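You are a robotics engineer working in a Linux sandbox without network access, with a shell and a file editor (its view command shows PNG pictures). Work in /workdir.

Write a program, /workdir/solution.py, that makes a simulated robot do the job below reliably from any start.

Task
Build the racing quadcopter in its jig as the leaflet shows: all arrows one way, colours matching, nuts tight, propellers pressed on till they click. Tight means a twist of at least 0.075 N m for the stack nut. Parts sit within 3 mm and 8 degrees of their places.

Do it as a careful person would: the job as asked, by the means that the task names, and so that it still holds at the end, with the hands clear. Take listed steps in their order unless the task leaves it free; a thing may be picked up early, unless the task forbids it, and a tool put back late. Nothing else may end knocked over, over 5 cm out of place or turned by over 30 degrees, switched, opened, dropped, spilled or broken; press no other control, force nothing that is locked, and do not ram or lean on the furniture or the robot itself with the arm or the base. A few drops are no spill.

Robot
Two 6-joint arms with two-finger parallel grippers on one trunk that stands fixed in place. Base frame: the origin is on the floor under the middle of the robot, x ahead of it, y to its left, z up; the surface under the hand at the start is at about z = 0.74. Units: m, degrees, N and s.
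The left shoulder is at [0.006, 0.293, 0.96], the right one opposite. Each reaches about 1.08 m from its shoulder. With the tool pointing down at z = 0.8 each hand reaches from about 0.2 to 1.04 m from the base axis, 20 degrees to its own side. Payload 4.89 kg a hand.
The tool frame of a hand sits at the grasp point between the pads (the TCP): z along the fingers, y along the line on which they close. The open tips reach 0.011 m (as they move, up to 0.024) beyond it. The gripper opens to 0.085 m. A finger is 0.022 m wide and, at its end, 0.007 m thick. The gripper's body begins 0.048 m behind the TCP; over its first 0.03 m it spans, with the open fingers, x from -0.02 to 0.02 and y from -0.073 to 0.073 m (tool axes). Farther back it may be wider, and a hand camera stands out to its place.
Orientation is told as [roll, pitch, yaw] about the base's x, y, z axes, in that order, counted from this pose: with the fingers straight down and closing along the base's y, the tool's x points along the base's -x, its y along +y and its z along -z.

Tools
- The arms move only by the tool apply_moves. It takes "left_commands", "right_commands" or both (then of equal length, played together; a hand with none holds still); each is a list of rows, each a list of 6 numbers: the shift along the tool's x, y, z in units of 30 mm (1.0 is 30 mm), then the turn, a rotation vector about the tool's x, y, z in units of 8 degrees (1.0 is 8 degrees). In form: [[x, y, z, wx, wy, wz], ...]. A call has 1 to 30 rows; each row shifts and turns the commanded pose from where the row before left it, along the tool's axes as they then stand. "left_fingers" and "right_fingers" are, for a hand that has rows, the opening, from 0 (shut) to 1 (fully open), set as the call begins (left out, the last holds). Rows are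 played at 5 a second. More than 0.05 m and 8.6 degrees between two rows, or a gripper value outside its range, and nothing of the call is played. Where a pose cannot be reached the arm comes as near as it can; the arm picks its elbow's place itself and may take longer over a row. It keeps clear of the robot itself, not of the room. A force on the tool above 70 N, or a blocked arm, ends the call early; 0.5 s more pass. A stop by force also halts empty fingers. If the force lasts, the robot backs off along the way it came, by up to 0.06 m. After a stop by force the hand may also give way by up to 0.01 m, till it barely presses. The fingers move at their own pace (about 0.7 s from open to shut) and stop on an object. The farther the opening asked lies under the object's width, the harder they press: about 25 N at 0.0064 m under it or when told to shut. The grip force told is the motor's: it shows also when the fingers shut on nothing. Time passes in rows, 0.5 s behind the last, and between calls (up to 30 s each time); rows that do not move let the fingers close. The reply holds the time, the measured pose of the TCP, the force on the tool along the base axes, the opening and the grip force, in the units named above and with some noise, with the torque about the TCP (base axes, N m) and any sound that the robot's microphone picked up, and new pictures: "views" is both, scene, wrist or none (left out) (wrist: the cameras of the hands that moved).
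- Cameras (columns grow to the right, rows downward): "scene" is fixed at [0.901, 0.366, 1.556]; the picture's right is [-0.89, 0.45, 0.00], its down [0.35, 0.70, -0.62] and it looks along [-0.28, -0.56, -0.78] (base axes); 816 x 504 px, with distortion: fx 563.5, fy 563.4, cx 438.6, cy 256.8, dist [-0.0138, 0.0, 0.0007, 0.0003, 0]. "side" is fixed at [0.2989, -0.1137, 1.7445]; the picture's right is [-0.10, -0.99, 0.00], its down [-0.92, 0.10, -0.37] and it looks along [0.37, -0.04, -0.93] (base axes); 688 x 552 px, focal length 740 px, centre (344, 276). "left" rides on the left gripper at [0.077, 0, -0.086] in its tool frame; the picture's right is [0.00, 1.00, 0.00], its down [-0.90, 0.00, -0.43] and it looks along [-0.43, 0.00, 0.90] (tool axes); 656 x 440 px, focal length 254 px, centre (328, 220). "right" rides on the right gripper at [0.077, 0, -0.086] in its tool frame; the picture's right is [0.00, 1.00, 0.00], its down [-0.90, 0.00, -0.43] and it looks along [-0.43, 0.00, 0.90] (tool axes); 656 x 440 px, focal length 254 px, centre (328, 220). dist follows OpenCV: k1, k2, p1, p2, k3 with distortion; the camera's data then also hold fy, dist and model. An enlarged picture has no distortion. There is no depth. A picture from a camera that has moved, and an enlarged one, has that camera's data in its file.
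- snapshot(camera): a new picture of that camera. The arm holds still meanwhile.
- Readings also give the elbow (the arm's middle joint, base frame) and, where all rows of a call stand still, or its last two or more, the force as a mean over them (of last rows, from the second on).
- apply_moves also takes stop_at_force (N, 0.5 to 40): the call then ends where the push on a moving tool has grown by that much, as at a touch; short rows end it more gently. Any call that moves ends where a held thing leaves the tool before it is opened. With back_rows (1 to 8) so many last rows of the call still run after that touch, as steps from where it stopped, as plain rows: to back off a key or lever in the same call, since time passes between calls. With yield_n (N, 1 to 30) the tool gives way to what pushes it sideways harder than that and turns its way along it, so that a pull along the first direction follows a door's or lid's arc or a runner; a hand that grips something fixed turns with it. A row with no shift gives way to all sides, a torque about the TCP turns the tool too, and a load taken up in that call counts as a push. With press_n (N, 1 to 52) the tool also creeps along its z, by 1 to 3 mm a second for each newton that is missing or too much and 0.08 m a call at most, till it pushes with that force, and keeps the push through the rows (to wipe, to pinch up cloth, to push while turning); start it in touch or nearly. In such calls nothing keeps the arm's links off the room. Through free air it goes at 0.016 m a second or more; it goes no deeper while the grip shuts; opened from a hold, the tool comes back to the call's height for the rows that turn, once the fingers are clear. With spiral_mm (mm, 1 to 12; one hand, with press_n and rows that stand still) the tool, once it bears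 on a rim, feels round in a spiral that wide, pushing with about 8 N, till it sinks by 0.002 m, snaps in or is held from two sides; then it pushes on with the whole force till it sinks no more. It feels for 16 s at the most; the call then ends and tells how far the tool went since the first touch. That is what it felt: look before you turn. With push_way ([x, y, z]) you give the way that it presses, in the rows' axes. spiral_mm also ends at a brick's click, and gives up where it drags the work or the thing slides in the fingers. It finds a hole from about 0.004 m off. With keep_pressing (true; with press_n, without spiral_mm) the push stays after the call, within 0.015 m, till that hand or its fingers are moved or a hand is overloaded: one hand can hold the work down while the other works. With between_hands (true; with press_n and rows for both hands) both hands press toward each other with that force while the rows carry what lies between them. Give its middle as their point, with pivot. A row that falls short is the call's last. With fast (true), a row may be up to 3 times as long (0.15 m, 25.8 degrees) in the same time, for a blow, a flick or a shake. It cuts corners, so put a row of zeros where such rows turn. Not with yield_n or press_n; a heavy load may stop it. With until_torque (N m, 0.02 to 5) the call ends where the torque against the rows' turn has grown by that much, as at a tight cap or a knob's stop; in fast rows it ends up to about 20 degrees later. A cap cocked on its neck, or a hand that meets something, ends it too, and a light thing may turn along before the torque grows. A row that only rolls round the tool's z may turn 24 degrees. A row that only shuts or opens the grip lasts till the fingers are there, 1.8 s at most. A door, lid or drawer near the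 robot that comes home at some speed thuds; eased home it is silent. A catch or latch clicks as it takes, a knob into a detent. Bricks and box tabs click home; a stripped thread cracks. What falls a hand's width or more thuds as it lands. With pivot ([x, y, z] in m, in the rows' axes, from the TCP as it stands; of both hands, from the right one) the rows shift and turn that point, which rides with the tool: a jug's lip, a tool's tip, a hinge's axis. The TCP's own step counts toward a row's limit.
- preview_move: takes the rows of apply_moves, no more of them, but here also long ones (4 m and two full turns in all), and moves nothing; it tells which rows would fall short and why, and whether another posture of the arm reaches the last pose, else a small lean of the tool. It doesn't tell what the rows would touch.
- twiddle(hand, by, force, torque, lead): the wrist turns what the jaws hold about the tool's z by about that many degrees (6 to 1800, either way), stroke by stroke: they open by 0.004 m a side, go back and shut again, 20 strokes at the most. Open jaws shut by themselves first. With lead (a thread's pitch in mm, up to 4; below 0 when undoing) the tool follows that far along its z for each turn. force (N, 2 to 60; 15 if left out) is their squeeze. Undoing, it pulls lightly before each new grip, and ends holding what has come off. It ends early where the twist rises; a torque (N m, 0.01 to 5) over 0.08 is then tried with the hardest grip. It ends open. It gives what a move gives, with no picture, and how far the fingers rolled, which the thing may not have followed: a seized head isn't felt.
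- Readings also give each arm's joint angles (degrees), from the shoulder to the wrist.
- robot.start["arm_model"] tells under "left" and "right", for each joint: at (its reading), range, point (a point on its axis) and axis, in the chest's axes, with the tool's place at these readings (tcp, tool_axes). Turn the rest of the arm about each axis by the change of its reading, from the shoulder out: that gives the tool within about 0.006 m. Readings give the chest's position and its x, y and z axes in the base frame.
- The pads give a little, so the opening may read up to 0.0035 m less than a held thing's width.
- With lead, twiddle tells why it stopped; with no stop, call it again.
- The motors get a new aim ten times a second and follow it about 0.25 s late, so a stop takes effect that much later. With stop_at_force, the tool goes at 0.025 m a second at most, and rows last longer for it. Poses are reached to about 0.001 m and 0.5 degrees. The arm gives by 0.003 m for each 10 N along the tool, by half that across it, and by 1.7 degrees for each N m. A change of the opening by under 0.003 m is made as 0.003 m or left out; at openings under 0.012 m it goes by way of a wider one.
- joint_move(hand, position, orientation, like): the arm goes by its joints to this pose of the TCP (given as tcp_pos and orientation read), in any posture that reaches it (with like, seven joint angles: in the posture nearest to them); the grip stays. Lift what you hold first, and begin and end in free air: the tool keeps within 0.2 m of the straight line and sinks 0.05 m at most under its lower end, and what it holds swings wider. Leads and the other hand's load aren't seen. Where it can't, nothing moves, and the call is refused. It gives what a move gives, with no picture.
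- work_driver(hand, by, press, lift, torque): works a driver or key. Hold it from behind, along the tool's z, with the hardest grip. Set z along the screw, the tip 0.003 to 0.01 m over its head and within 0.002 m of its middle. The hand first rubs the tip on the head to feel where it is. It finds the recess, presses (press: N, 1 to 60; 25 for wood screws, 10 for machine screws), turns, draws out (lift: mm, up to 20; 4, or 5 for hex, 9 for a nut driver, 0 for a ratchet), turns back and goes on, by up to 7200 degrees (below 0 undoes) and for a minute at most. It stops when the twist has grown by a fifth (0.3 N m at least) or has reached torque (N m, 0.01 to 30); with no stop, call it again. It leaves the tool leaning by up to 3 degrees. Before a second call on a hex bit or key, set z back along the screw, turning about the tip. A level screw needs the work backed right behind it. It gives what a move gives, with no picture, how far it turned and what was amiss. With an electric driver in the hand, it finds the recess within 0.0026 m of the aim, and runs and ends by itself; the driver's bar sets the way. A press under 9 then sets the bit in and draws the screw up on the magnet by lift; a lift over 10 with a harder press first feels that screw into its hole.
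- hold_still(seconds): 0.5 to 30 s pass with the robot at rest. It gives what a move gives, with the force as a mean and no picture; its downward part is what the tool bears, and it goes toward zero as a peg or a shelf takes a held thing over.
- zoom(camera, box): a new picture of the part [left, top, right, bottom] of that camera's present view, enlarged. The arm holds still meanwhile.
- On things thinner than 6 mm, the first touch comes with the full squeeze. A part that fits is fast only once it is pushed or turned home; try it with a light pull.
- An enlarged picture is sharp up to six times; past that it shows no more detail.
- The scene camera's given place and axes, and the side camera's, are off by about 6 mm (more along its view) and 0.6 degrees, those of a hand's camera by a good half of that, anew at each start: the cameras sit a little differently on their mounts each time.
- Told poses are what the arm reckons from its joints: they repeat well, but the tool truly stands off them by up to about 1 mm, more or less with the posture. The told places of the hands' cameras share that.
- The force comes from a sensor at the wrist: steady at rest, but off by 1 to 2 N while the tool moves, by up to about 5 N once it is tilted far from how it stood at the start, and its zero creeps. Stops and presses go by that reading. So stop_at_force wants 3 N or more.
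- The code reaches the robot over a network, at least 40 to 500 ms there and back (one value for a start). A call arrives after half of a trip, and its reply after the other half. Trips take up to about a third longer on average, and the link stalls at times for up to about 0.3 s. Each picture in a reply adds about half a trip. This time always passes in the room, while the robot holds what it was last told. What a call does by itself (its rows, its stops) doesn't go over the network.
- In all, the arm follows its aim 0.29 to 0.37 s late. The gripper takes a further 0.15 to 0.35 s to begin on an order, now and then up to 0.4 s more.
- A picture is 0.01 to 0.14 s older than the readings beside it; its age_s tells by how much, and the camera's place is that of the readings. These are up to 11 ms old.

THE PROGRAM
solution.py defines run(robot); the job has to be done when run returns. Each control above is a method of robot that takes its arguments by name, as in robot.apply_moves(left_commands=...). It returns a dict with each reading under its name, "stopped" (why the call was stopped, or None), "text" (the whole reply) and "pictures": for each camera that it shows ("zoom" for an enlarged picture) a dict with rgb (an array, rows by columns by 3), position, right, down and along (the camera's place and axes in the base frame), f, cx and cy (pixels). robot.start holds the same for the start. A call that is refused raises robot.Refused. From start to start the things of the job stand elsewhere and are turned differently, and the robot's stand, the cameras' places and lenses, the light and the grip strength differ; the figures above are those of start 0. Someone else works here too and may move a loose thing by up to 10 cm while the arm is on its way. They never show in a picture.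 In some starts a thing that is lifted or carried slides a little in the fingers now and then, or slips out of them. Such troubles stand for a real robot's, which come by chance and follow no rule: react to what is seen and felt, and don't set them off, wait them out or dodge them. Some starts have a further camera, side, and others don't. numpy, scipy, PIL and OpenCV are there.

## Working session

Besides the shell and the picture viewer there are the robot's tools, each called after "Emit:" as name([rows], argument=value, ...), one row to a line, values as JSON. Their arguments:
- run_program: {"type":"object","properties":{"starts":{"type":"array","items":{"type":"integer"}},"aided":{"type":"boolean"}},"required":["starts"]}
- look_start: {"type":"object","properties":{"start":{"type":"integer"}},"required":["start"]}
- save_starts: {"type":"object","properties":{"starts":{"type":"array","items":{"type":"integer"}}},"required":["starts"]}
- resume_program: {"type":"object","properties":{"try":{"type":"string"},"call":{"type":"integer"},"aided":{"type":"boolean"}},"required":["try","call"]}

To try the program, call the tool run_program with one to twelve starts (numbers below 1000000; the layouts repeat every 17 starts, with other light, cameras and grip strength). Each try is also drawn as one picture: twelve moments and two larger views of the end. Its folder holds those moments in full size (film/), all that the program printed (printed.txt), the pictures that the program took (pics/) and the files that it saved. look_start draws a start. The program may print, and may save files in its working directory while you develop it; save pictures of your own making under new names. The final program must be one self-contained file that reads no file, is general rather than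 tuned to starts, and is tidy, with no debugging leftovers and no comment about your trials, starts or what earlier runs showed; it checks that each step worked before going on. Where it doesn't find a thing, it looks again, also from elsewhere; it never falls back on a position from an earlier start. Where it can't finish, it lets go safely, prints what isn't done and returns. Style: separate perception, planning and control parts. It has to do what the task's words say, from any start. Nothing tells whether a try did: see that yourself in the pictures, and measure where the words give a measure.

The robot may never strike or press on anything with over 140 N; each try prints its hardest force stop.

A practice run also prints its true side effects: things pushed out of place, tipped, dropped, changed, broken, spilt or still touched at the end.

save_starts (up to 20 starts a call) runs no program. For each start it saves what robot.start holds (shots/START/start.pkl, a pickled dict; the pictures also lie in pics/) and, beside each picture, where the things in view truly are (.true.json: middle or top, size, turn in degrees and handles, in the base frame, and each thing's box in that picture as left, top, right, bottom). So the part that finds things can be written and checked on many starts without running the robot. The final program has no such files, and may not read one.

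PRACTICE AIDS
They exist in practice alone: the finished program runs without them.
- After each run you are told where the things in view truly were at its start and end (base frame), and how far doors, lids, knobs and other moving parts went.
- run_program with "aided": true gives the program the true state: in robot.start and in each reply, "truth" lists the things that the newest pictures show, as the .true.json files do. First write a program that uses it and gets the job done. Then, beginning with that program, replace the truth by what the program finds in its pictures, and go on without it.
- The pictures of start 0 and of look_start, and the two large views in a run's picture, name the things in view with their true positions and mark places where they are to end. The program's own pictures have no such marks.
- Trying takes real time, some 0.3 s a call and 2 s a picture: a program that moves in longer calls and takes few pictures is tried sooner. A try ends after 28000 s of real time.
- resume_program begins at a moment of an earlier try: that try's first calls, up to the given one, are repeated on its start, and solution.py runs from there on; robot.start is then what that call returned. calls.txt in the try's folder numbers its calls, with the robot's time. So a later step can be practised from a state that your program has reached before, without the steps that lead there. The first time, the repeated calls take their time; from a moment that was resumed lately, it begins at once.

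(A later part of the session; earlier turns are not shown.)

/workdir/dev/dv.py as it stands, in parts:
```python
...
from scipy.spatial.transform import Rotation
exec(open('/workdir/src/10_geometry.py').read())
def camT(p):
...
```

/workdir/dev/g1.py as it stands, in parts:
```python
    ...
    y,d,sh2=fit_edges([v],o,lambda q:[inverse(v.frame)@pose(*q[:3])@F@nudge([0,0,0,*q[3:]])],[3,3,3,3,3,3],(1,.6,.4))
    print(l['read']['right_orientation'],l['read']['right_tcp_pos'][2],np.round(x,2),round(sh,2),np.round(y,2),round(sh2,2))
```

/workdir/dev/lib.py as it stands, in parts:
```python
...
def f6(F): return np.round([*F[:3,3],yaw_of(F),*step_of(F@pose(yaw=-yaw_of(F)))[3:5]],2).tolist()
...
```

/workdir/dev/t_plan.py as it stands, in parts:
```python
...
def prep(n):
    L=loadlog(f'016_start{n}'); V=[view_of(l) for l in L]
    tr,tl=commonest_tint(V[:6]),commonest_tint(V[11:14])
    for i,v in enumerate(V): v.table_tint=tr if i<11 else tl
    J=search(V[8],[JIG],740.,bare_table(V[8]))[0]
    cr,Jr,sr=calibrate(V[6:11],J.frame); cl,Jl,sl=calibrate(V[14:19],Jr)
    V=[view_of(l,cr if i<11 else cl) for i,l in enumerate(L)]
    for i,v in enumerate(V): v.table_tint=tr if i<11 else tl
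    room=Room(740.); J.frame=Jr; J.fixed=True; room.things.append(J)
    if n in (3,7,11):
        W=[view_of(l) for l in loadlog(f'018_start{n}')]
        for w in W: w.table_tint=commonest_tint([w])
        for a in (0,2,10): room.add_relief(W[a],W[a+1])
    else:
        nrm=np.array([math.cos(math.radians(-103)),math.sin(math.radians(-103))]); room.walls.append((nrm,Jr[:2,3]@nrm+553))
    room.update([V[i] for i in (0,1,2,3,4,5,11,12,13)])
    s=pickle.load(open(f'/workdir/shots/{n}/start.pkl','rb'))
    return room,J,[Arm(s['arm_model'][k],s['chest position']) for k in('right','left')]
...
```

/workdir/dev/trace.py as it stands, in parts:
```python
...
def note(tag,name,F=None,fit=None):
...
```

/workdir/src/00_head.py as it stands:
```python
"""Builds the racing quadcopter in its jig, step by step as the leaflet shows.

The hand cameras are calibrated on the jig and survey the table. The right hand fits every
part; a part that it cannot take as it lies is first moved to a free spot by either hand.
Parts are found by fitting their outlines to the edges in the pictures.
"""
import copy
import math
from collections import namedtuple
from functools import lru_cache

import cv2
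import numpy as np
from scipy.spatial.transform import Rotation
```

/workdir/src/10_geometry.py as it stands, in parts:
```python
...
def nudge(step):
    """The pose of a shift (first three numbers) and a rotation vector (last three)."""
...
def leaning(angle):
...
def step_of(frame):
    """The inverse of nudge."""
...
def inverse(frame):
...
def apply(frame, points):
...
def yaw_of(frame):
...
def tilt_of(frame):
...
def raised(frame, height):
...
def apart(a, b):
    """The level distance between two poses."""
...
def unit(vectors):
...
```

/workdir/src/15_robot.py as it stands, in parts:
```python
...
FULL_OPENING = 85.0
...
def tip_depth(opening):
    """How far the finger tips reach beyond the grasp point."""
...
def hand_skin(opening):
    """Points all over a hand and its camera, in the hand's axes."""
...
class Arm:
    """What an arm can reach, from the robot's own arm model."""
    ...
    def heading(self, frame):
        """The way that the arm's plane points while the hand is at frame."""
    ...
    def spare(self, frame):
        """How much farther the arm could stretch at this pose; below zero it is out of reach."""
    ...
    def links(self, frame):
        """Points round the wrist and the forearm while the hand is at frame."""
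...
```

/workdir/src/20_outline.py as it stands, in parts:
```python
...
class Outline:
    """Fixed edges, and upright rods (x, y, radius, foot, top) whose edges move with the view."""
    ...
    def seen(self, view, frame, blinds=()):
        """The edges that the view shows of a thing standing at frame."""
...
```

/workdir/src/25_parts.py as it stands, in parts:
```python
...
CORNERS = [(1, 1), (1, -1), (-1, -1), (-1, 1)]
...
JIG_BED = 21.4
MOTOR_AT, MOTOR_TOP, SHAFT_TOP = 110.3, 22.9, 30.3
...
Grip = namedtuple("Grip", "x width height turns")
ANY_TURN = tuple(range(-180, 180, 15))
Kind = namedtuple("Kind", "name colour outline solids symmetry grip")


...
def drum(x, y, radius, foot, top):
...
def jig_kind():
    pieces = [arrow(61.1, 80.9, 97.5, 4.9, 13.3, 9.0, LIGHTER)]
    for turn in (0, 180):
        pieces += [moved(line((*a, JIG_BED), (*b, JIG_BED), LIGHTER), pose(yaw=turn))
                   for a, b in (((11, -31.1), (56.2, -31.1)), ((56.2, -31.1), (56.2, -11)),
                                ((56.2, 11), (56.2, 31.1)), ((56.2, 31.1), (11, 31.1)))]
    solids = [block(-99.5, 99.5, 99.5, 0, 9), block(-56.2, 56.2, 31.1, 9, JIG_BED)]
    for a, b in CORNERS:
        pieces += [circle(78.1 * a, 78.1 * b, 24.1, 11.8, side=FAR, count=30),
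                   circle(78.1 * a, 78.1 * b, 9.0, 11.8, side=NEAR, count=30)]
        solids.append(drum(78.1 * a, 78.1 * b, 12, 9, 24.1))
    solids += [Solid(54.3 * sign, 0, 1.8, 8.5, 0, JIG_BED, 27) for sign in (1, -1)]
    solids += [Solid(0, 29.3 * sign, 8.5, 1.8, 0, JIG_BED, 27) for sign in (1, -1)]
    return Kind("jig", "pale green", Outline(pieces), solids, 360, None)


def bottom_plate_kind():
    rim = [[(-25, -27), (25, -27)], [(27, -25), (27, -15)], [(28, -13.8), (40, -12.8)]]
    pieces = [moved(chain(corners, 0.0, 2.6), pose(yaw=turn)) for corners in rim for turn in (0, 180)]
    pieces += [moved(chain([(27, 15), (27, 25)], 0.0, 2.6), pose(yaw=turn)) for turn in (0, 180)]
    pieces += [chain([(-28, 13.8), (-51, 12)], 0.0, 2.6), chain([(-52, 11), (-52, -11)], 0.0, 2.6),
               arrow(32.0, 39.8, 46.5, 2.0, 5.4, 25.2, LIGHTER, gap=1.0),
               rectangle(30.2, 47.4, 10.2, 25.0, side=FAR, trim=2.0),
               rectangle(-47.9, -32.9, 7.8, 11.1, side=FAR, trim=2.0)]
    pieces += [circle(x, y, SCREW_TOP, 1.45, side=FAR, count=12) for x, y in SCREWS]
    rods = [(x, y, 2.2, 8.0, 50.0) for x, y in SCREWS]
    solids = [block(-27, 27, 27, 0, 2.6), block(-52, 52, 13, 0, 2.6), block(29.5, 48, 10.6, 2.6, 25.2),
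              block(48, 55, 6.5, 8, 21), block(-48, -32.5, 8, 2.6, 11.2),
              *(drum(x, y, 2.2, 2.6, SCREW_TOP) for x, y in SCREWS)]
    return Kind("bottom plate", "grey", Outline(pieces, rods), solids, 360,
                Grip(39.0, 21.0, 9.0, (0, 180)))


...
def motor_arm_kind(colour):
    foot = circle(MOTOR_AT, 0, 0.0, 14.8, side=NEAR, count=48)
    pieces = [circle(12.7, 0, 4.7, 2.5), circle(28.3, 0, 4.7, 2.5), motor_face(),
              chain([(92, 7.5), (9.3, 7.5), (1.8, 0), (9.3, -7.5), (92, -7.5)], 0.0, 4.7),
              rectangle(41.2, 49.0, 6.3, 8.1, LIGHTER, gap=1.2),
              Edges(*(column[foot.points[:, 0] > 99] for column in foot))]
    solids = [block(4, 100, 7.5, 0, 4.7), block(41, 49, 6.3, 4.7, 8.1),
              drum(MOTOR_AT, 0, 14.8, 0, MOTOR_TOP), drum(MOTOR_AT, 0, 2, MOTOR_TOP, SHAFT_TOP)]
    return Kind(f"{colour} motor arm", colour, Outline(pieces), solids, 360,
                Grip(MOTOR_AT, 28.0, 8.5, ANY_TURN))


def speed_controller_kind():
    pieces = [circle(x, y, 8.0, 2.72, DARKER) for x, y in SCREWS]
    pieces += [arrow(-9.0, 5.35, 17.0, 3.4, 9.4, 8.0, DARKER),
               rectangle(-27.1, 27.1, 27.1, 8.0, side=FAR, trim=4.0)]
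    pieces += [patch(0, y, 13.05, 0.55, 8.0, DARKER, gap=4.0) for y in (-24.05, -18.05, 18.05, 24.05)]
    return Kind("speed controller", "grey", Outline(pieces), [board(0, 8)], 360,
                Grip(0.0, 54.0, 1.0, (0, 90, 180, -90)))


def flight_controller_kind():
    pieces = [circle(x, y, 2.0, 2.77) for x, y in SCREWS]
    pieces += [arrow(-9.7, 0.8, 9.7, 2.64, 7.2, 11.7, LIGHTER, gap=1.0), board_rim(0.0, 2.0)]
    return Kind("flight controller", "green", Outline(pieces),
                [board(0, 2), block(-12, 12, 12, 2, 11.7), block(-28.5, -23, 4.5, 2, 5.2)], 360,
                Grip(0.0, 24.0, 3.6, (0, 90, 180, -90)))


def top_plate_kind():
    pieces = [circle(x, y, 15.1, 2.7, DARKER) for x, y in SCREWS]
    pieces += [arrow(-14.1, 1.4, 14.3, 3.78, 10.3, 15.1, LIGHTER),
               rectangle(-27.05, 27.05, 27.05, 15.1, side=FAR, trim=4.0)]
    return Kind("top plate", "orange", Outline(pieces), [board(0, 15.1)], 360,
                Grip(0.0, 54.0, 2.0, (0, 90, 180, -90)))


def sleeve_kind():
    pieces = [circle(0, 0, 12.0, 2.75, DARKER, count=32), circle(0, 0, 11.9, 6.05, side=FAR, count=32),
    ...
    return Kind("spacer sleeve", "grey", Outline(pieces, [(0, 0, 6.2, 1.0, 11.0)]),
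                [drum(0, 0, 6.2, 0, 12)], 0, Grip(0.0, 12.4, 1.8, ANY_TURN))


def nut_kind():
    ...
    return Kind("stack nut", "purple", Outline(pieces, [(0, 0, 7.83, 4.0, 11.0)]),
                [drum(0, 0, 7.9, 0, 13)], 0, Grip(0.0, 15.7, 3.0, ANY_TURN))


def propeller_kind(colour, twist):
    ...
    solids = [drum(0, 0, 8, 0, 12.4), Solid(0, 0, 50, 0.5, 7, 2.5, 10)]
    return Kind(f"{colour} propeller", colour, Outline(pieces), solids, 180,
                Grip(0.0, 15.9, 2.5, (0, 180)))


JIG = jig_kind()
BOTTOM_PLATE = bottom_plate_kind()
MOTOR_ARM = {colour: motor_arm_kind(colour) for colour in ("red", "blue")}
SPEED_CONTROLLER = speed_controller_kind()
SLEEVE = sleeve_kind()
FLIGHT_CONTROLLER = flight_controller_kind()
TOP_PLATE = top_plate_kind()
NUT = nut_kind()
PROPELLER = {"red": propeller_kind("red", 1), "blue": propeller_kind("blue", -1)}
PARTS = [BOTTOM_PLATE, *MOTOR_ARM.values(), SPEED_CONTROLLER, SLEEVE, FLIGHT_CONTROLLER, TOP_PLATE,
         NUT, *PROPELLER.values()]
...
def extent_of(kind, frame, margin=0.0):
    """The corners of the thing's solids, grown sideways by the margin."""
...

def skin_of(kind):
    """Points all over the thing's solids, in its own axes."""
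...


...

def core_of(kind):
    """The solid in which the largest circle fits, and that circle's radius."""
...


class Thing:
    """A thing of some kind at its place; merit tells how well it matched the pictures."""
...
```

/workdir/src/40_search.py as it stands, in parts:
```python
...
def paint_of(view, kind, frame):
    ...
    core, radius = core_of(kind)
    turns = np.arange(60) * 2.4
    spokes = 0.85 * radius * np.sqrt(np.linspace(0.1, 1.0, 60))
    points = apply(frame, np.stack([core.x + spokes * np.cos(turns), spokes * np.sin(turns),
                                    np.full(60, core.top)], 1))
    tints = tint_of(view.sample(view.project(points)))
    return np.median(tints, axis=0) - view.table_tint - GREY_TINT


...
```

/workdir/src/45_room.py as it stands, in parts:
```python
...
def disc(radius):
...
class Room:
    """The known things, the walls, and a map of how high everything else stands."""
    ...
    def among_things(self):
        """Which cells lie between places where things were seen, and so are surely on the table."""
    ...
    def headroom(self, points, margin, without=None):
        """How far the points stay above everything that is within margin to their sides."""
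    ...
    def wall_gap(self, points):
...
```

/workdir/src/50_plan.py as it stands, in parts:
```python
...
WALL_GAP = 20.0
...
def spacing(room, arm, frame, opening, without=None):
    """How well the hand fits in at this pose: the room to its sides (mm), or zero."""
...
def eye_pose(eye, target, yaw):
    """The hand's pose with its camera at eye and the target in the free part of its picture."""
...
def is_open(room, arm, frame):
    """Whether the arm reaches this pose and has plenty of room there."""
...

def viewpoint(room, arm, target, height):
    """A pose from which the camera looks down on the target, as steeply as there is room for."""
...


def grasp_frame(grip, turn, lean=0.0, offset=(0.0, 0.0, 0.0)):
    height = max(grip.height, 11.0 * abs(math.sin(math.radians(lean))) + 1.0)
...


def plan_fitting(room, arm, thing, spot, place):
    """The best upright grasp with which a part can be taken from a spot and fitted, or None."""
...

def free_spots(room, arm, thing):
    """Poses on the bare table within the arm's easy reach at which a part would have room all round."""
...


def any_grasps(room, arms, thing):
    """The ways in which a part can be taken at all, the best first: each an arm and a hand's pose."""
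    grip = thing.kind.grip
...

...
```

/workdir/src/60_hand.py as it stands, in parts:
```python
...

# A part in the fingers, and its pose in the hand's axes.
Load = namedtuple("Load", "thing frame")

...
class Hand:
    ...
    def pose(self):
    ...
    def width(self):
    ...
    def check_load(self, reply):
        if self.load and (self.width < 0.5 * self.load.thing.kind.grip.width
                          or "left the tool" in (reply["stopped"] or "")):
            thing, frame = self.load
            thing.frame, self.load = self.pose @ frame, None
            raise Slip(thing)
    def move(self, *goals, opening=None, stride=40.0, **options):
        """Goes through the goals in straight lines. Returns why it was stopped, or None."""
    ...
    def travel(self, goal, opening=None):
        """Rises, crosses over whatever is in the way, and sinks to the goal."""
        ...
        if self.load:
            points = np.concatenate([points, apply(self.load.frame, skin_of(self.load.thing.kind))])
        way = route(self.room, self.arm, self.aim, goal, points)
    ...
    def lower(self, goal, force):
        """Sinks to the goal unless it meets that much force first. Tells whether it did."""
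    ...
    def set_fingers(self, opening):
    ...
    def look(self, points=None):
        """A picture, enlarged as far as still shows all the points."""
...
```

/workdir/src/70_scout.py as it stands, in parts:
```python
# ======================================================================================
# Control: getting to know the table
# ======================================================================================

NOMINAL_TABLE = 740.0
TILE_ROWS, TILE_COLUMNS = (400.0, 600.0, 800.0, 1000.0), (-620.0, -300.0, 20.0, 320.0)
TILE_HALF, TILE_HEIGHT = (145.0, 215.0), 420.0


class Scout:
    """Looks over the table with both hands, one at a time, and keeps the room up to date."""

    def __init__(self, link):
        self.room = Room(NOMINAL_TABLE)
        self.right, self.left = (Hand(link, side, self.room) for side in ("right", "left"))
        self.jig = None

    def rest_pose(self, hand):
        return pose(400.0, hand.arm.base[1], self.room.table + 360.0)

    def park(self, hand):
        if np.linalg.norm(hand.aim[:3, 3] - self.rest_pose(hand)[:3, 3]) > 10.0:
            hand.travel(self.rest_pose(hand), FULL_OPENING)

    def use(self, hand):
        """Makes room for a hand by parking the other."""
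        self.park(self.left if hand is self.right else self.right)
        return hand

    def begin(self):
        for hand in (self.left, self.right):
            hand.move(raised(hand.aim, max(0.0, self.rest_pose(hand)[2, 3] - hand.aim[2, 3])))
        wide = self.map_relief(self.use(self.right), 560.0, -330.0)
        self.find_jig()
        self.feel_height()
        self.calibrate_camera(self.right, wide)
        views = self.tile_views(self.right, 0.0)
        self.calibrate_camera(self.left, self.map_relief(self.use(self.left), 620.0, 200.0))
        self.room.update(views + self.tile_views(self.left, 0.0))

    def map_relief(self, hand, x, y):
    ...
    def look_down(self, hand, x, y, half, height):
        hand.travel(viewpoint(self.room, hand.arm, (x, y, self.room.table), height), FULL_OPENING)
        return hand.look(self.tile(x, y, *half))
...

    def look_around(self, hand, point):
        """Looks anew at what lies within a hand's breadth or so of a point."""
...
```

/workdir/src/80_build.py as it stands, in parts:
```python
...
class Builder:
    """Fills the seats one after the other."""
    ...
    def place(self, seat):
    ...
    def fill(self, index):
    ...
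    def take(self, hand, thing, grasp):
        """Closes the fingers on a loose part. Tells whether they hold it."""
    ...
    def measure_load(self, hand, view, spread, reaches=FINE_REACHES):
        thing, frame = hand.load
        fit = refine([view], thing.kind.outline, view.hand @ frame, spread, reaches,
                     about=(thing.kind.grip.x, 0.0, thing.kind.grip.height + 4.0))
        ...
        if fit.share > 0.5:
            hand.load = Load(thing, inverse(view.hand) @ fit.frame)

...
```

```bash
cd /workdir && cp -r src /tmp/src_021 && mkdir -p bak && cp -r src bak/src_021 && python3 - <<'E'
def sub(f,a,b,n=1):
    s=open(f).read(); assert s.count(a)>=1,(f,a); open(f,'w').write(s.replace(a,b,n))
P='src/25_parts.py'
sub('src/00_head.py','from functools import lru_cache','from functools import cached_property, lru_cache')
sub(P,'''Kind = namedtuple("Kind", "name colour outline solids symmetry grip")
''','''# A way to pinch a part that lies anyhow: the pads close along the y of frame, across width.
Hold = namedtuple("Hold", "frame width")


class Kind:
    """A kind of thing. It looks the same again after a turn by symmetry (0 for any turn)."""

    def __init__(self, name, colour, outline, solids, symmetry, grip=None, holds=(), shape=None):
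        self.name, self.colour, self.outline, self.solids = name, colour, outline, solids
        self.symmetry, self.grip, self.holds = symmetry, grip, holds
        self.shape = shape or (lambda points: outside(solids, points))

    @cached_property
    def surface(self):
        """Points all over it in no order, their outward normals, and its whole area."""
        corners, gap = extent_of(self, np.eye(4)), 0.7
        axes = [np.arange(low - 1.0, high + 1.0, gap) for low, high in zip(corners.min(0), corners.max(0))]
        points = np.stack(np.meshgrid(*axes), -1).reshape(-1, 3)
        points = points[np.abs(self.shape(points)) < gap / 2]
        area = len(points) * gap ** 2
        points = np.random.default_rng(0).permutation(points)[:1600]
        normals = unit(np.stack([self.shape(points + way) - self.shape(points - way)
                                 for way in 0.1 * np.eye(3)], 1))
        return points - normals * self.shape(points)[:, None], normals, area


def beside(solid, points):
    """How far points, given in the thing's axes, lie to the side of one of its solids."""
    x, y = np.abs(points[..., 0] - solid.x) - solid.a, np.abs(points[..., 1] - solid.y) - solid.b
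    return np.hypot(np.maximum(x, 0), np.maximum(y, 0)) + np.minimum(np.maximum(x, y), 0) - solid.radius


def outside(solids, points):
    """How far points lie outside the solids; below zero they are inside."""
    z = points[..., 2]
    return np.min([np.maximum(beside(solid, points), np.maximum(solid.foot - z, z - solid.top))
                   for solid in solids], axis=0)


def pinches(x, z, width, turns, offsets=(0.0,)):
    return [Hold(pose(x, 0.0, z, turn) @ pose(x=offset), width) for turn in turns for offset in offsets]


def end_pinches(height):
    """Holds by the two flat ends of a drum."""
    return [Hold(pose(z=height / 2, yaw=turn) @ nudge([0, 0, 0, 90, 0, 0]), height) for turn in (0, 90)] \\
        + [Hold(pose(z=height / 2) @ nudge([0, 0, 0, -90, 0, 0]), height)]
''')
s=open(P).read()
a=s.index('def skin_of'); b=s.index('def core_of')
s=s[:a]+s[b:]
open(P,'w').write(s)
sub(P,'''    return [Hold(pose(z=height / 2, yaw=turn) @ nudge([0, 0, 0, 90, 0, 0]), height) for turn in (0, 90)] \\
        + [Hold(pose(z=height / 2) @ nudge([0, 0, 0, -90, 0, 0]), height)]''','''    return [Hold(nudge([0.0, 0.0, height / 2, roll, 0.0, 0.0]), height) for roll in (90.0, -90.0)]''')
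sub(P,'solids, 360, None)','solids, 360)')
sub(P,'''                Grip(39.0, 21.0, 9.0, (0, 180)))''','''                Grip(39.0, 21.0, 9.0, (0, 180)),
                pinches(39.0, 16.0, 21.0, (0, 180)) + pinches(0.0, 1.3, 54.0, (0, 180)))''')
sub(P,'''                Grip(MOTOR_AT, 28.0, 8.5, ANY_TURN))''','''                Grip(MOTOR_AT, 28.0, 8.5, ANY_TURN),
                pinches(MOTOR_AT, 15.0, 28.0, ANY_TURN) + pinches(70.0, 2.3, 15.0, (0, 180), (-9, 9)))''')
sub(P,'''                Grip(0.0, 54.0, 1.0, (0, 90, 180, -90)))''','''                Grip(0.0, 54.0, 1.0, SQUARE_TURNS), pinches(0.0, 4.0, 54.0, SQUARE_TURNS, ALONG_EDGE))''')
sub(P,'''                Grip(0.0, 24.0, 3.6, (0, 90, 180, -90)))''','''                Grip(0.0, 24.0, 3.6, SQUARE_TURNS),
                pinches(0.0, 7.0, 24.0, SQUARE_TURNS) + pinches(0.0, 1.0, 54.0, (0, 180), ALONG_EDGE))''')
sub(P,'''                Grip(0.0, 54.0, 2.0, (0, 90, 180, -90)))''','''                Grip(0.0, 54.0, 2.0, SQUARE_TURNS), pinches(0.0, 8.0, 54.0, SQUARE_TURNS, ALONG_EDGE))''')
sub(P,'''0, Grip(0.0, 12.4, 1.8, ANY_TURN))''','''0, Grip(0.0, 12.4, 1.8, ANY_TURN),
                pinches(0.0, 6.0, 12.4, ANY_TURN) + end_pinches(12.0))''')
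sub(P,'''0, Grip(0.0, 15.7, 3.0, ANY_TURN))''','''0, Grip(0.0, 15.7, 3.0, ANY_TURN),
                pinches(0.0, 7.5, 15.7, ANY_TURN) + end_pinches(13.0))''')
sub(P,'''    return Kind(f"{colour} propeller", colour, Outline(pieces), solids, 180,
                Grip(0.0, 15.9, 2.5, (0, 180)))''','''
    def shape(points):
        x, y, z = np.moveaxis(points, -1, 0)
        half, rise = (np.interp(np.abs(x), *np.transpose(blade)[[0, column]]) for column in (1, 2))
        off_blade = np.abs(z - 6.2 - twist * np.sign(x) * y * rise / half) - 0.8
        return np.minimum(outside(solids[:1], points),
                          np.max([off_blade, np.abs(y) - half, np.abs(x) - 57.0], axis=0))

    return Kind(f"{colour} propeller", colour, Outline(pieces), solids, 180,
                Grip(0.0, 15.9, 2.5, (0, 180)), pinches(0.0, 6.2, 15.9, (0, 180)) + end_pinches(12.4),
                shape)''')
sub(P,'''ANY_TURN = tuple(range(-180, 180, 15))
''','''ANY_TURN, SQUARE_TURNS = tuple(range(-180, 180, 15)), (0, 90, 180, -90)
ALONG_EDGE = (0.0, -15.0, 15.0)
''')
sub('src/60_hand.py','skin_of(self.load.thing.kind)','self.load.thing.kind.surface[0]')
s=open('src/50_plan.py').read()
a=s.index('def free_spots'); b=s.index('def any_grasps')
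s=s[:a]+'''def open_places(room, arm, near):
    """Places on the bare table within the arm's easy reach, the nearest to a point first."""
    clear = cv2.erode((room.seen & ~room.strange).astype(np.uint8), disc(45)) & room.among_things()
    places = room.places[::6, ::6][clear[::6, ::6] > 0]
    for x, y in sorted(places, key=lambda place: np.hypot(*(place - near[:2]))):
        upright = pose(x, y, room.table + 30.0)
        if arm.spare(upright) > 30.0 and room.wall_gap(arm.links(upright)) > 2 * WALL_GAP:
            yield x, y


def free_spots(room, arm, thing):
    """Poses on the table at which a part would have room all round."""
    for x, y in open_places(room, arm, thing.middle):
        for turn in (0, 45, -45, 90, -90) if thing.kind.symmetry else (0,):
            spot = pose(x, y, room.table, yaw_of(thing.frame) + turn) @ pose(-thing.kind.grip.x)
            if room.headroom(apply(spot, thing.kind.surface[0][:300]), 22.0, thing) > -0.5:
                yield spot


'''+s[b:]
a=s.index('def viewpoint'); b=s.index('def grasp_frame')
s=s[:a]+'''def viewpoint(room, arm, target, offset):
    """A pose with the camera looking at the target from as near to the offset as there is room for."""
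    eye = np.add(target, offset)
    home = np.array([520.0, 0.6 * arm.base[1], room.table + 450.0])
    frames = (eye_pose(eye + share * (home - eye), target, 0.0) for share in np.linspace(0, 1, 21))
    return next((frame for frame in frames if is_open(room, arm, frame)), eye_pose(home, target, 0.0))


'''+s[b:]
open('src/50_plan.py','w').write(s)
sub('src/70_scout.py','(x, y, self.room.table), height), FULL_OPENING)','(x, y, self.room.table), (0.0, 0.0, height)),\n                    FULL_OPENING)')
open('src/55_plan_stray.py','w').write('''# ======================================================================================
# Planning: taking up a stray part, one that lies anyhow, and standing it on the table
# ======================================================================================

STEEPEST_PINCH = 62.0
LEANS = (-42.0, 70.0)       # how far a hand may lean near the table; its camera sinks below zero

# The hand's pose in a stray's axes, the width between the pads, and how wide they open before.
Pinch = namedtuple("Pinch", "frame width opening")


def slant(frame):
    """How far a part in this pose is from standing upright."""
    return tilt_of(frame)


def best_leans(frame):
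    """The leans of a hand that holds a part at frame, each with the part's slant, the best first."""
    leans = np.arange(LEANS[0] - 20.0, LEANS[1] + 15.0, 4.0)
    return sorted((slant(leaning(lean) @ frame), lean) for lean in leans)


def pinch_options(thing):
    """The pinches of a stray that come from above, each with how poor it is, the best first."""
    options = []
    for hold in thing.kind.holds:
        for lean in range(-180, 180, 10):
            turned = hold.frame @ leaning(lean)
            tilt, roll = tilt_of(thing.frame @ turned), abs((thing.frame @ turned)[2, 1])
            if tilt < STEEPEST_PINCH:
                left = min(slant(leaning(put) @ inverse(turned)) for put in np.linspace(*LEANS, 29))
                cost = left / 18.0 + (tilt / 50.0) ** 2 + roll + 0.02 * np.hypot(
                    *(hold.frame[:2, 3] - [thing.kind.grip.x, 0.0]))
                options += [(cost + poor + 0.08 * abs(aside), hold,
                             turned @ pose(aside, 0.0, tip_depth(hold.width) - beyond))
                            for beyond, poor in ((8.0, 0.0), (4.5, 0.2), (2.0, 0.6), (-1.0, 1.5))
                            for aside in (0.0, -6.0, 6.0)]
    return sorted(options, key=lambda option: option[0])


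def plan_pinch(room, arm, thing, spurned):
    """The best way to take a stray, or None. It keeps away from the spurned poses of the hand."""
    best, least = None, np.inf
    for cost, hold, frame in pinch_options(thing):
        if cost > least:
            break
        hand = thing.frame @ frame
        if any(np.abs(step_of(inverse(other) @ hand)).max() < 12.0 for other in spurned) \\
                or apply(hand, hand_skin(round(hold.width)))[:, 2].min() < room.table + 0.8 \\
                or thing.kind.shape(apply(frame, hand_skin(round(hold.width + 4.0)))).min() < 0.8:
            continue
        for gap, poor in ((16.0, 0.0), (10.0, 0.3), (6.0, 0.9)):
            opening = hold.width + gap
            if cost + poor < least and thing.kind.shape(apply(frame, hand_skin(round(opening)))).min() > 0.8:
                room_there = spacing(room, arm, hand, opening)
                total = cost + poor + math.log(6.0 / max(room_there, 1e-9))
                if room_there and total < least and spacing(room, arm, hand @ pose(z=20.0), opening):
                    best, least = Pinch(frame, hold.width, opening), total
    return best


def plan_setting(room, arm, thing, pinch):
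    """The hand's pose in which a pinched stray meets a free part of the table, as upright as can be."""
    held = inverse(pinch.frame)
    points = apply(held, thing.kind.surface[0])
    opening = min(pinch.width + 20.0, FULL_OPENING)
    turns = np.arange(150) * 2.4
    sweep = np.sqrt(np.linspace(0.0, 1.0, 150))[:, None] * np.stack([np.cos(turns), np.sin(turns)], 1)
    middle = (points.min(0) + points.max(0)) / 2
    for margin in (45.0, 20.0):
        ring = sweep * (np.linalg.norm(points - middle, axis=1).max() + margin)
        places = (place for place in open_places(room, arm, thing.middle) if room.headroom(
            np.column_stack([ring + place, np.full(150, room.table)]), 9.0) > -0.5)
        places = list(itertools.islice(places, 0, 60, 4))
        for _, lean in best_leans(held):
            turned = leaning(lean)
            lift = -apply(turned, points)[:, 2].min()
            if lift + apply(turned, hand_skin(round(opening)))[:, 2].min() < 1.0:
                continue
            for x, y in places:
                for roll in (180, 0, 150, -150, 30, -30):
                    yaw = arm.heading(pose(x, y)) + roll * 0.88
                    hand = pose(x, y, room.table + lift, yaw) \\
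                        @ pose(*-apply(turned, middle)[:2]) @ turned
                    if spacing(room, arm, hand, opening) >= 4.0:
                        return hand
    return None
''')
sub('src/00_head.py','import math\n','import itertools\nimport math\n')
E
cat > /tmp/t2.py <<'E'
exec(open('/workdir/dev/lib.py').read())
def room_of(run):
    d=pickle.load(open(f'/workdir/runs/{run}/room.pkl','rb')); r=Room(d['table']); K={k.name:k for k in PARTS+[JIG]}
    r.things=[Thing(K[n],f,m,t,fx) for n,f,m,t,fx in d['things']]
    for k in('tall','strange','seen','walls','lain'): setattr(r,k,d[k])
    return r
s=pickle.load(open(f'/workdir/shots/2/start.pkl','rb')); arm=Arm(s['arm_model']['right'],s['chest position'])
room=room_of('020_start2')
for k in PARTS:
    t0=time.time(); k.surface; print(k.name,round(k.surface[2]),round(time.time()-t0,1),end='; ')
print()
for k in (SLEEVE,NUT,SPEED_CONTROLLER,FLIGHT_CONTROLLER,TOP_PLATE,PROPELLER['red'],MOTOR_ARM['red'],BOTTOM_PLATE):
  for roll in (90,180):
    R=pose(yaw=40)@nudge([0,0,0,roll,0,0]); F=pose(450,-130,room.table-apply(R,k.surface[0])[:,2].min())@R@pose(-k.grip.x)
    t=Thing(k,F); t0=time.time(); p=plan_pinch(room,arm,t,[]); t1=time.time()
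    if p is None: print(k.name,roll,'none',round(t1-t0,1)); continue
    h=plan_setting(room,arm,t,p)
    print(k.name,roll,'pick',f6(F@p.frame),p.width,p.opening,'put',h is not None and (f6(h),round(tilt_of(h)),round(tilt_of(h@inverse(p.frame)))),round(t1-t0,1),round(time.time()-t1,1))
E
OMP_NUM_THREADS=1 python3 /tmp/t2.py
```

```text
bottom plate 15798 0.4; red motor arm 7464 0.0; blue motor arm 7464 0.0; speed controller 7657 0.0; spacer sleeve 763 0.0; flight controller 7913 0.0; top plate 9107 0.0; stack nut 1083 0.0; red propeller 3675 0.0; blue propeller 3675 0.0; 
spacer sleeve 90 pick [456.39, -137.62, 768.14, 130.0, 7.66, 6.43] 12.4 28.4 put ([435.94, -137.48, 766.12, 178.06, -1.29, -37.98], 38, 42) 0.2 0.8
spacer sleeve 180 pick [442.32, -136.44, 766.94, 40.0, 25.71, -30.64] 12.4 28.4 put ([437.21, -137.53, 767.59, 178.06, -0.61, -17.99], 18, 122) 0.3 0.8
stack nut 90 pick [459.81, -141.69, 768.76, 130.0, 15.32, 12.86] 15.7 31.7 put ([432.94, -137.38, 763.96, 178.06, -1.69, -49.97], 50, 20) 0.2 0.8
stack nut 180 pick [445.29, -133.95, 767.61, 40.0, 19.28, -22.98] 15.7 31.7 put ([435.53, -137.47, 766.85, 178.06, -0.88, -25.99], 26, 124) 0.3 0.8
speed controller 90 pick [455.29, -136.3, 778.16, 130.0, 15.32, 12.86] 54.0 70.0 put ([440.52, -137.68, 760.51, 178.06, -1.69, -49.97], 50, 20) 0.1 0.8
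speed controller 180 pick [455.87, -136.99, 763.78, 130.0, 30.64, 25.71] 54.0 70.0 put ([430.96, -127.73, 771.54, 151.66, -29.43, -54.57], 62, 78) 0.1 1.0
flight controller 90 pick [469.45, -153.17, 778.24, -50.0, 38.3, 32.14] 24.0 40.0 put ([462.66, -139.08, 770.33, 178.06, 1.42, 41.98], 42, 2) 0.1 0.8
flight controller 180 pick [456.07, -124.91, 763.89, -140.0, -19.28, 22.98] 54.0 70.0 put ([443.8, -153.09, 772.82, -112.34, 64.75, -26.61], 70, 80) 0.1 0.8
top plate 90 pick [457.86, -139.36, 778.16, 130.0, 15.32, 12.86] 54.0 70.0 put ([440.85, -133.07, 759.55, 151.66, -27.53, -51.05], 58, 12) 0.1 0.9
top plate 180 pick [454.63, -135.51, 764.48, 130.0, 30.64, 25.71] 54.0 70.0 put ([433.73, -129.22, 770.96, 151.66, -29.43, -54.57], 62, 78) 0.1 1.0
red propeller 90 pick [453.99, -134.75, 767.71, -140.0, -0.0, -0.0] 12.4 28.4 put ([456.88, -121.47, 799.4, -112.34, -57.35, 23.57], 62, 90) 0.0 1.7
red propeller 180 pick [442.36, -136.41, 766.9, 40.0, 25.71, -30.64] 15.9 31.9 put ([441.11, -159.63, 788.64, -112.34, 72.14, -29.65], 78, 62) 0.0 1.7
red motor arm 90 pick [466.79, -150.01, 767.29, 130.0, 15.32, 12.86] 28.0 44.0 put ([402.96, -132.1, 767.39, -112.34, 61.05, -25.09], 66, 4) 0.1 1.7
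red motor arm 180 pick [442.1, -136.63, 767.25, 40.0, 25.71, -30.64] 28.0 44.0 put ([451.42, -134.69, 763.95, -112.34, 61.05, -25.09], 66, 74) 0.3 1.9
bottom plate 90 none 0.0
bottom plate 180 pick [426.2, -149.97, 800.43, -140.0, -25.71, 30.64] 54.0 70.0 put ([472.44, -159.51, 788.68, -8.88, 12.04, 77.06], 78, 62) 0.1 1.9
```

```bash
cd /workdir && cat > src/55_plan_stray.py <<'E'
# ======================================================================================
# Planning: taking up a stray part, one that lies anyhow, and standing it on the table
# ======================================================================================

STEEPEST_PINCH = 62.0
SETTING_LEANS = np.array([leaning(lean) for lean in range(-76, 77, 4)])
# How far the finger tips pass the middle of a hold, and the pads stand aside: each with how poor it is.
PINCH_DEPTHS = ((8.0, 0.0), (5.0, 0.15), (3.0, 0.45), (1.0, 1.3))
PINCH_ASIDES = ((0.0, 0.0), (4.5, 0.2), (-4.5, 0.2), (7.5, 0.5), (-7.5, 0.5))

# The hand's pose in a stray's axes, the width between the pads, and how wide they open before.
Pinch = namedtuple("Pinch", "frame width opening")


def slant(frames):
    """How far a part in these poses is from standing upright."""
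    return np.degrees(np.arccos(np.clip(frames[..., 2, 2], -1, 1)))


def lowest(points):
    """How low points in a hand's axes come, for each of the hand's leans."""
    return (SETTING_LEANS[:, 2, :3] @ points.T).min(1)


def pinch_options(thing):
    """The pinches of a stray that come from above, each with how poor it is, the best first."""
    options = []
    for hold in thing.kind.holds:
        hand_low = lowest(hand_skin(round(hold.width))) - 1.5
        off_middle = 0.02 * np.hypot(*(hold.frame[:2, 3] - [thing.kind.grip.x, 0.0]))
        for lean in range(-180, 180, 10):
            turned = hold.frame @ leaning(lean)
            tilt, roll = tilt_of(thing.frame @ turned), abs((thing.frame @ turned)[2, 1])
            if tilt > STEEPEST_PINCH:
                continue
            part_low = lowest(apply(inverse(turned), thing.kind.surface[0][:500]))
            left = slant(SETTING_LEANS @ inverse(turned))
            for (beyond, shallow), (aside, askew) in itertools.product(PINCH_DEPTHS, PINCH_ASIDES):
                offset = [aside, 0.0, tip_depth(hold.width) - beyond]
                least = left[SETTING_LEANS[:, 2, :3] @ offset + hand_low > part_low].min(initial=999.0)
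                options.append((max(least - 8.0, 0.0) / 14.0 + (tilt / 50.0) ** 2 + roll + off_middle
                                + shallow + askew, hold, turned @ pose(*offset)))
    return sorted((option for option in options if option[0] < 30.0), key=lambda option: option[0])


def plan_pinch(room, arm, thing, spurned):
    """The best way to take a stray, or None. It keeps away from the spurned poses of the hand."""
    def fits_round(frame, opening):
        return thing.kind.shape(apply(frame, hand_skin(round(opening)))).min() > 0.8

    best, least = None, np.inf
    for cost, hold, frame in pinch_options(thing):
        if cost > least:
            break
        hand = thing.frame @ frame
        if any(np.abs(step_of(inverse(other) @ hand)).max() < 12.0 for other in spurned) \
                or apply(hand, hand_skin(round(hold.width)))[:, 2].min() < room.table + 0.8 \
                or not fits_round(frame, hold.width + 4.0):
            continue
        for gap, narrow in ((16.0, 0.0), (10.0, 0.3), (6.0, 0.9)):
            opening = hold.width + gap
            if cost + narrow < least and fits_round(frame, opening):
                room_there = spacing(room, arm, hand, opening)
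                total = cost + narrow + math.log(6.0 / max(room_there, 1e-9))
                if room_there and total < least and spacing(room, arm, hand @ pose(z=20.0), opening):
                    best, least = Pinch(frame, hold.width, opening), total
    return best


def plan_setting(room, arm, thing, pinch):
    """The hand's pose in which a pinched stray meets a free part of the table, as upright as can be."""
    held = inverse(pinch.frame)
    points = apply(held, thing.kind.surface[0])
    middle = (points.min(0) + points.max(0)) / 2
    lifts, left = -lowest(points), slant(SETTING_LEANS @ held)
    possible = np.flatnonzero(lifts + lowest(hand_skin(round(pinch.width))) > 1.0)
    for margin in (45.0, 20.0):
        patch_of_table = spiral(150) * (np.linalg.norm(points - middle, axis=1).max() + margin)
        places = (place for place in open_places(room, arm, thing.middle)
                  if room.headroom(patch_of_table + [*place, room.table], 9.0) > -0.5)
        places = list(itertools.islice(places, 0, 100, 10))
        for index in possible[np.argsort(left[possible])]:
            turned = pose(*-apply(SETTING_LEANS[index], middle)[:2]) @ SETTING_LEANS[index]
            for (x, y), roll in itertools.product(places, (0, 155, -155, 30, -30, 130, -130)):
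                hand = pose(x, y, room.table + lifts[index], arm.heading(pose(x, y)) + roll) @ turned
                if spacing(room, arm, hand, pinch.opening) >= 4.0:
                    return hand
    return None
E
python3 - <<'E'
def sub(f,a,b,n=1):
    s=open(f).read(); assert s.count(a)>=1,(f,a); open(f,'w').write(s.replace(a,b,n))
open('/workdir/src/10_geometry.py','a').write('''

def spiral(count):
    """Points spread evenly over a level disc of radius one, from its middle outward."""
    turns, radii = 2.4 * np.arange(count), np.sqrt(np.linspace(0.0, 1.0, count))
    return np.stack([radii * np.cos(turns), radii * np.sin(turns), np.zeros(count)], 1)
''')
sub('/workdir/src/40_search.py','''    turns = np.arange(60) * 2.4
    spokes = 0.85 * radius * np.sqrt(np.linspace(0.1, 1.0, 60))
    points = apply(frame, np.stack([core.x + spokes * np.cos(turns), spokes * np.sin(turns),
                                    np.full(60, core.top)], 1))
''','''    points = apply(frame, 0.85 * radius * spiral(66)[6:] + [core.x, 0.0, core.top])
''')
E
OMP_NUM_THREADS=1 python3 /tmp/t2.py
```

```text
bottom plate 15798 0.4; red motor arm 7464 0.0; blue motor arm 7464 0.0; speed controller 7657 0.0; spacer sleeve 763 0.0; flight controller 7913 0.0; top plate 9107 0.0; stack nut 1083 0.0; red propeller 3675 0.0; blue propeller 3675 0.0; 
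spacer sleeve 90 pick [458.68, -140.34, 765.49, 130.0, -0.0, 0.0] 12.4 28.4 put ([439.66, -148.15, 763.1, -135.34, 44.98, -45.52], 64, 26) 0.1 0.8
spacer sleeve 180 pick [444.25, -134.82, 765.4, 40.0, -0.0, 0.0] 12.4 28.4 put ([439.68, -148.14, 762.98, -135.34, 44.98, -45.52], 64, 116) 0.1 0.8
stack nut 90 pick [460.09, -142.02, 768.02, 130.0, 7.66, 6.43] 15.7 31.7 put ([437.68, -150.12, 762.58, -135.34, 44.98, -45.52], 64, 16) 0.1 0.8
stack nut 180 pick [446.55, -132.89, 766.65, 40.0, -0.0, 0.0] 15.7 31.7 put ([438.2, -149.6, 762.53, -135.34, 44.98, -45.52], 64, 116) 0.1 0.8
speed controller 90 pick [458.0, -139.54, 791.62, 130.0, 15.32, 12.86] 54.0 70.0 put ([433.47, -154.34, 760.87, -135.34, 42.17, -42.68], 60, 10) 0.0 0.9
speed controller 180 pick [454.3, -135.12, 763.21, 130.0, 30.64, 25.71] 54.0 70.0 put ([435.32, -152.51, 768.48, -135.34, 44.98, -45.52], 64, 76) 0.1 0.9
flight controller 90 pick [461.63, -143.86, 786.25, 130.0, 7.66, 6.43] 24.0 30.0 put ([443.46, -153.76, 766.97, -110.34, 63.76, -23.64], 68, 12) 0.0 0.9
flight controller 180 pick [433.59, -143.77, 764.82, 40.0, 25.71, -30.64] 54.0 70.0 put ([435.0, -152.82, 781.49, -135.34, 47.8, -48.37], 68, 72) 0.0 0.9
top plate 90 pick [460.57, -142.6, 776.62, 130.0, 15.32, 12.86] 54.0 70.0 put ([446.84, -146.53, 759.8, -110.34, 60.01, -22.25], 64, 6) 0.0 0.9
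top plate 180 pick [435.35, -142.29, 763.15, 40.0, 25.71, -30.64] 54.0 70.0 put ([463.7, -121.87, 780.79, 49.66, -51.83, 44.02], 68, 72) 0.1 1.0
red propeller 90 pick [453.99, -134.75, 767.21, -140.0, -0.0, -0.0] 12.4 28.4 put ([462.25, -126.01, 798.87, -135.34, -42.17, 42.68], 60, 90) 0.0 1.7
red propeller 180 pick [443.73, -135.26, 767.09, 40.0, 25.71, -30.64] 15.9 31.9 put ([464.76, -120.62, 788.66, 49.66, -57.93, 49.2], 76, 64) 0.0 1.8
red motor arm 90 pick [465.89, -148.93, 767.8, 130.0, 15.32, 12.86] 28.0 44.0 put ([402.42, -134.73, 765.12, -110.34, 63.76, -23.64], 68, 2) 0.1 1.7
red motor arm 180 pick [457.97, -118.62, 762.99, 55.0, -49.15, 34.41] 28.0 44.0 put ([430.95, -175.6, 825.86, 49.66, 57.93, -49.2], 76, 44) 0.2 1.7
bottom plate 90 none 0.0
bottom plate 180 pick [463.81, -118.41, 778.02, 40.0, -38.57, 45.96] 21.0 37.0 put ([425.85, -182.38, 825.58, 47.52, 56.05, -51.33], 76, 44) 0.0 1.7
```

```bash
cd /workdir && python3 - <<'E'
def sub(f,a,b,n=1):
    s=open(f).read(); assert s.count(a)>=1,(f,a); open(f,'w').write(s.replace(a,b,n))
sub('src/25_parts.py','''pinches(39.0, 16.0, 21.0, (0, 180)) + pinches(0.0, 1.3, 54.0, (0, 180)))''','''pinches(39.0, 16.0, 21.0, (0, 180)) + pinches(0.0, 1.3, 54.0, (0, 180))
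                + pinches(0.0, 1.3, 54.0, (90, -90), (-20.0, 20.0)))''')
s=open('src/55_plan_stray.py').read()
a=s.index('def plan_pinch'); b=s.index('def plan_setting')
s=s[:a]+'''def drawn_back(hand, distance):
    """A hand's pose drawn back along its pads, as steeply upward as that can be."""
    return hand @ pose(*distance * unit(hand[2, :3] * [1.0, 0.0, 1.0]))


def plan_pinch(room, arm, thing, spurned):
    """The best way to take a stray, or None. It keeps away from the spurned poses of the hand."""
    def passes_part(hands, opening):
        return all(thing.kind.shape(apply(inverse(thing.frame) @ hand, hand_skin(round(opening)))).min()
                   > 0.8 for hand in hands)

    best, least = None, np.inf
    for cost, hold, frame in pinch_options(thing):
        if cost > least:
            break
        way = [drawn_back(thing.frame @ frame, distance) for distance in (0.0, 12.0, 28.0)]
        if any(np.abs(step_of(inverse(other) @ way[0])).max() < 12.0 for other in spurned) \\
                or apply(way[0], hand_skin(round(hold.width)))[:, 2].min() < room.table + 0.8 \\
                or not passes_part(way[:1], hold.width + 4.0):
            continue
        for gap, narrow in ((16.0, 0.0), (10.0, 0.3), (6.0, 0.9)):
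            opening = hold.width + gap
            if cost + narrow < least and passes_part(way, opening):
                room_there = spacing(room, arm, way[0], opening)
                total = cost + narrow + math.log(6.0 / max(room_there, 1e-9))
                if room_there and total < least and all(spacing(room, arm, hand, opening)
                                                        for hand in way[1:]):
                    best, least = Pinch(frame, hold.width, opening), total
    return best


'''+s[b:]
open('src/55_plan_stray.py','w').write(s)
sub('src/60_hand.py','''# A part in the fingers, and its pose in the hand's axes.
Load = namedtuple("Load", "thing frame")''','''# A part in the fingers, its pose in the hand's axes, and its width between the pads.
Load = namedtuple("Load", "thing frame width")''')
sub('src/60_hand.py','''self.width < 0.5 * self.load.thing.kind.grip.width
                          or "left''','''self.width < 0.5 * self.load.width
                          or "left''')
sub('src/60_hand.py','thing, frame = self.load\n','thing, frame, _ = self.load\n')
sub('src/80_build.py','''@ held)
''','''@ held, grip.width)
''')
sub('src/80_build.py','thing, frame = hand.load\n','thing, frame, _ = hand.load\n')
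sub('src/80_build.py','hand.load = Load(thing, inverse(view.hand) @ fit.frame)','hand.load = hand.load._replace(frame=inverse(view.hand) @ fit.frame)')
sub('src/70_scout.py','''    def look_around(self''','''    def watch(self, point, half):
        """Three pictures, from three sides, of what lies within half of a point on the table."""
        hand, views = self.use(self.right), []
        middle = np.array([point[0], point[1], self.room.table + 20.0])
        for offset in WATCH_OFFSETS:
            hand.travel(viewpoint(self.room, hand.arm, middle, offset), FULL_OPENING)
            views.append(hand.look(middle + [(half * a, half * b, 0.0) for a, b in CORNERS]))
        return views

    def look_around(self''')
sub('src/70_scout.py','''420.0

''','''420.0
WATCH_OFFSETS = ((50.0, 160.0, 280.0), (-170.0, 0.0, 280.0), (50.0, -160.0, 280.0))

''')
open('src/75_rescue.py','w').write('''# ======================================================================================
# Control: bringing a stray part back onto the table, the right way up
# ======================================================================================

class Rescuer:
    """Finds a part that has fallen, takes it up as it lies and stands it on the table."""

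    def __init__(self, scout):
        self.scout, self.room, self.hand = scout, scout.room, scout.right

    def pinch(self, thing, pinch):
        """Closes the fingers on a stray. Tells whether they hold it."""
        hand, goal = self.hand, thing.frame @ pinch.frame
        top = apply(thing.frame, thing.kind.surface[0])[:, 2].max()
        rise = max(top + 6.0 - apply(goal, hand_skin(round(pinch.opening)))[:, 2].min(), 12.0)
        above = drawn_back(goal, rise / drawn_back(pose() @ goal, 1.0)[2, 3].__sub__(goal[2, 3]))
        hand.travel(raised(above, 30.0), pinch.opening)
        hand.move(above, stride=15.0)
        hand.lower(goal, 4.0)
        if np.abs(step_of(inverse(goal) @ hand.pose)).max() < 3.0:
            hand.set_fingers(0.0)
            if -4.5 < hand.width - pinch.width < 3.0:
                hand.load = Load(thing, inverse(hand.pose) @ thing.frame, pinch.width)
                return True
            hand.set_fingers(pinch.opening)
        hand.move(above, stride=15.0)
        return False

    def set_down(self, setting, opening):
        hand, thing = self.hand, self.hand.load.thing
        hand.travel(raised(setting, 12.0))
        hand.lower(raised(setting, -5.0), 4.0)
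        thing.frame, hand.load = hand.pose @ hand.load.frame, None
        hand.set_fingers(opening)
        hand.move(hand.aim @ pose(z=45.0), stride=15.0)
        hand.move(raised(hand.aim, 60.0))
'''.replace('rise / drawn_back(pose() @ goal, 1.0)[2, 3].__sub__(goal[2, 3])','rise / math.hypot(goal[2, 0], goal[2, 2])'))
import pickle
ids={n:pickle.load(open(f'shots/{n}/start.pkl','rb'))['right_tcp_pos'] for n in range(17)}
open('dev/x_ids.py','w').write(f'''_IDS={ {n:[float(x) for x in v] for n,v in ids.items()} }
def _which(robot): return min(_IDS,key=lambda n:np.linalg.norm(np.subtract(_IDS[n],robot.start['right_tcp_pos'])))
def _room(r): return dict(things=[(t.kind.name,t.frame.copy(),t.merit,t.tint,t.fixed) for t in r.things],tall=r.tall.copy(),strange=r.strange.copy(),seen=r.seen.copy(),walls=list(r.walls),lain=list(r.lain),table=r.table)
''')
E
cat > dev/x_pile.py <<'E'
_CASES=[]
def _case(self,kind,frame,first,ref=None):
    _CASES.append(dict(kind=kind.name,frame=frame,pics=list(range(first,len(_LOG))),ref=ref,room=_room(self.room))); _pk.dump(_CASES,open('cases.pkl','wb'))
def _flip(self):
    global slant
    s0=slant; slant=lambda f:180-s0(f)
    R=Rescuer(self.scout); self.scout.use(self.hand)
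    for kind in (NUT,SLEEVE,SPEED_CONTROLLER,TOP_PLATE,FLIGHT_CONTROLLER,PROPELLER['red'],NUT,MOTOR_ARM['red'],PROPELLER['blue'],NUT,BOTTOM_PLATE):
        for t in sorted([t for t in self.room.things if t.kind is kind and t.merit>.8],key=lambda t:apart(t.frame,pose(550,-250))):
            self.room.things.remove(t); p=plan_pinch(self.room,self.hand.arm,t,[]); h=p and plan_setting(self.room,self.hand.arm,t,p)
            if h is not None and s0(h@inverse(p.frame))>55: break
            self.room.things.append(t)
        else: note('NOPLAN',kind.name); continue
        for turn in range(2):
            note('FLIP',kind.name,f'{f6(t.frame@p.frame)} {f6(h)} {s0(h@inverse(p.frame)):.0f}')
            try:
                if not R.pinch(t,p): note('MISSED',kind.name); break
                R.set_down(h,p.opening)
            except Slip: note('SLIP',kind.name)
            k=len(_LOG); self.scout.watch(t.middle,45. if kind in(NUT,SLEEVE) else 115.); _case(self,kind,t.frame,k)
            if kind is not NUT or turn or sum(c['kind']==NUT.name for c in _CASES)==1: break
            m=apply(t.frame,[0,0,6.5]); z=t.frame[:3,2]; yaw=math.degrees(math.atan2(z[1],z[0]))
            t.frame=pose(m[0]+2*math.cos(math.radians(yaw)),m[1]+2*math.sin(math.radians(yaw)),self.room.table+7.85,yaw)@leaning(90)@pose(z=-6.5)
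            p=plan_pinch(self.room,self.hand.arm,t,[]); h=p and plan_setting(self.room,self.hand.arm,t,p)
            if h is None: break
        self.scout.look_around(self.hand,t.middle)
        for o in self.room.things:
            if o.kind is kind and np.linalg.norm((o.middle-t.middle)[:2])<70 and not o.fixed: note('SEEN AS UPRIGHT',kind.name,f'{o.merit:.2f}'); o.merit=0
def _pile(self,stage):
    rng=np.random.default_rng(stage)
    for i in range(stage): self.fill(i)
    J=self.scout.jig.frame
    k=len(_LOG); self.scout.watch(J[:3,3],125.); ref=list(range(k,len(_LOG)))
    for i in [*range(stage,20)][:15]:
        seat=self.seats[i]; place=J@pose(z=JIG_BED)@(self.seats[seat.carrier].frame if seat.carrier else np.eye(4))@seat.frame
        for t in [t for t in self.room.things if t.kind is seat.kind and not t.fixed and t.merit>.76]:
            g=plan_fitting(self.room,self.hand.arm,t,t.frame,place)
            if g: break
        else: continue
        try:
            if not self.take(self.hand,t,g.frame): continue
            goal=raised(place@pose(yaw=g.turn)@inverse(self.hand.load.frame),seat.entry+34)
            goal=pose(*rng.normal(0,22,2))@goal
            self.hand.travel(goal@pose(x=0,y=0)); t.frame=self.hand.pose@self.hand.load.frame; self.hand.load=None
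            self.hand.move(*[pose(*rng.normal(0,4,2))@goal for _ in range(4)],opening=85)
        except Slip: note('SLIP',t.kind.name)
        self.hand.move(raised(self.hand.aim,60))
        k=len(_LOG); self.scout.watch(J[:3,3],125.); _case(self,t.kind,t.frame,k,ref); ref=list(range(k,len(_LOG)))
def _build(self):
    n=_which(self.link.robot); note('START',n)
    self.scout.begin()
    if n in (14,15): _flip(self)
    else: _pile(self,{1:1,3:5,11:10,13:12}[n])
Builder.build=_build
E
python3 dev/build.py dev/trace.py dev/x_ids.py dev/x_pile.py
```

```text
built 2004 lines
```

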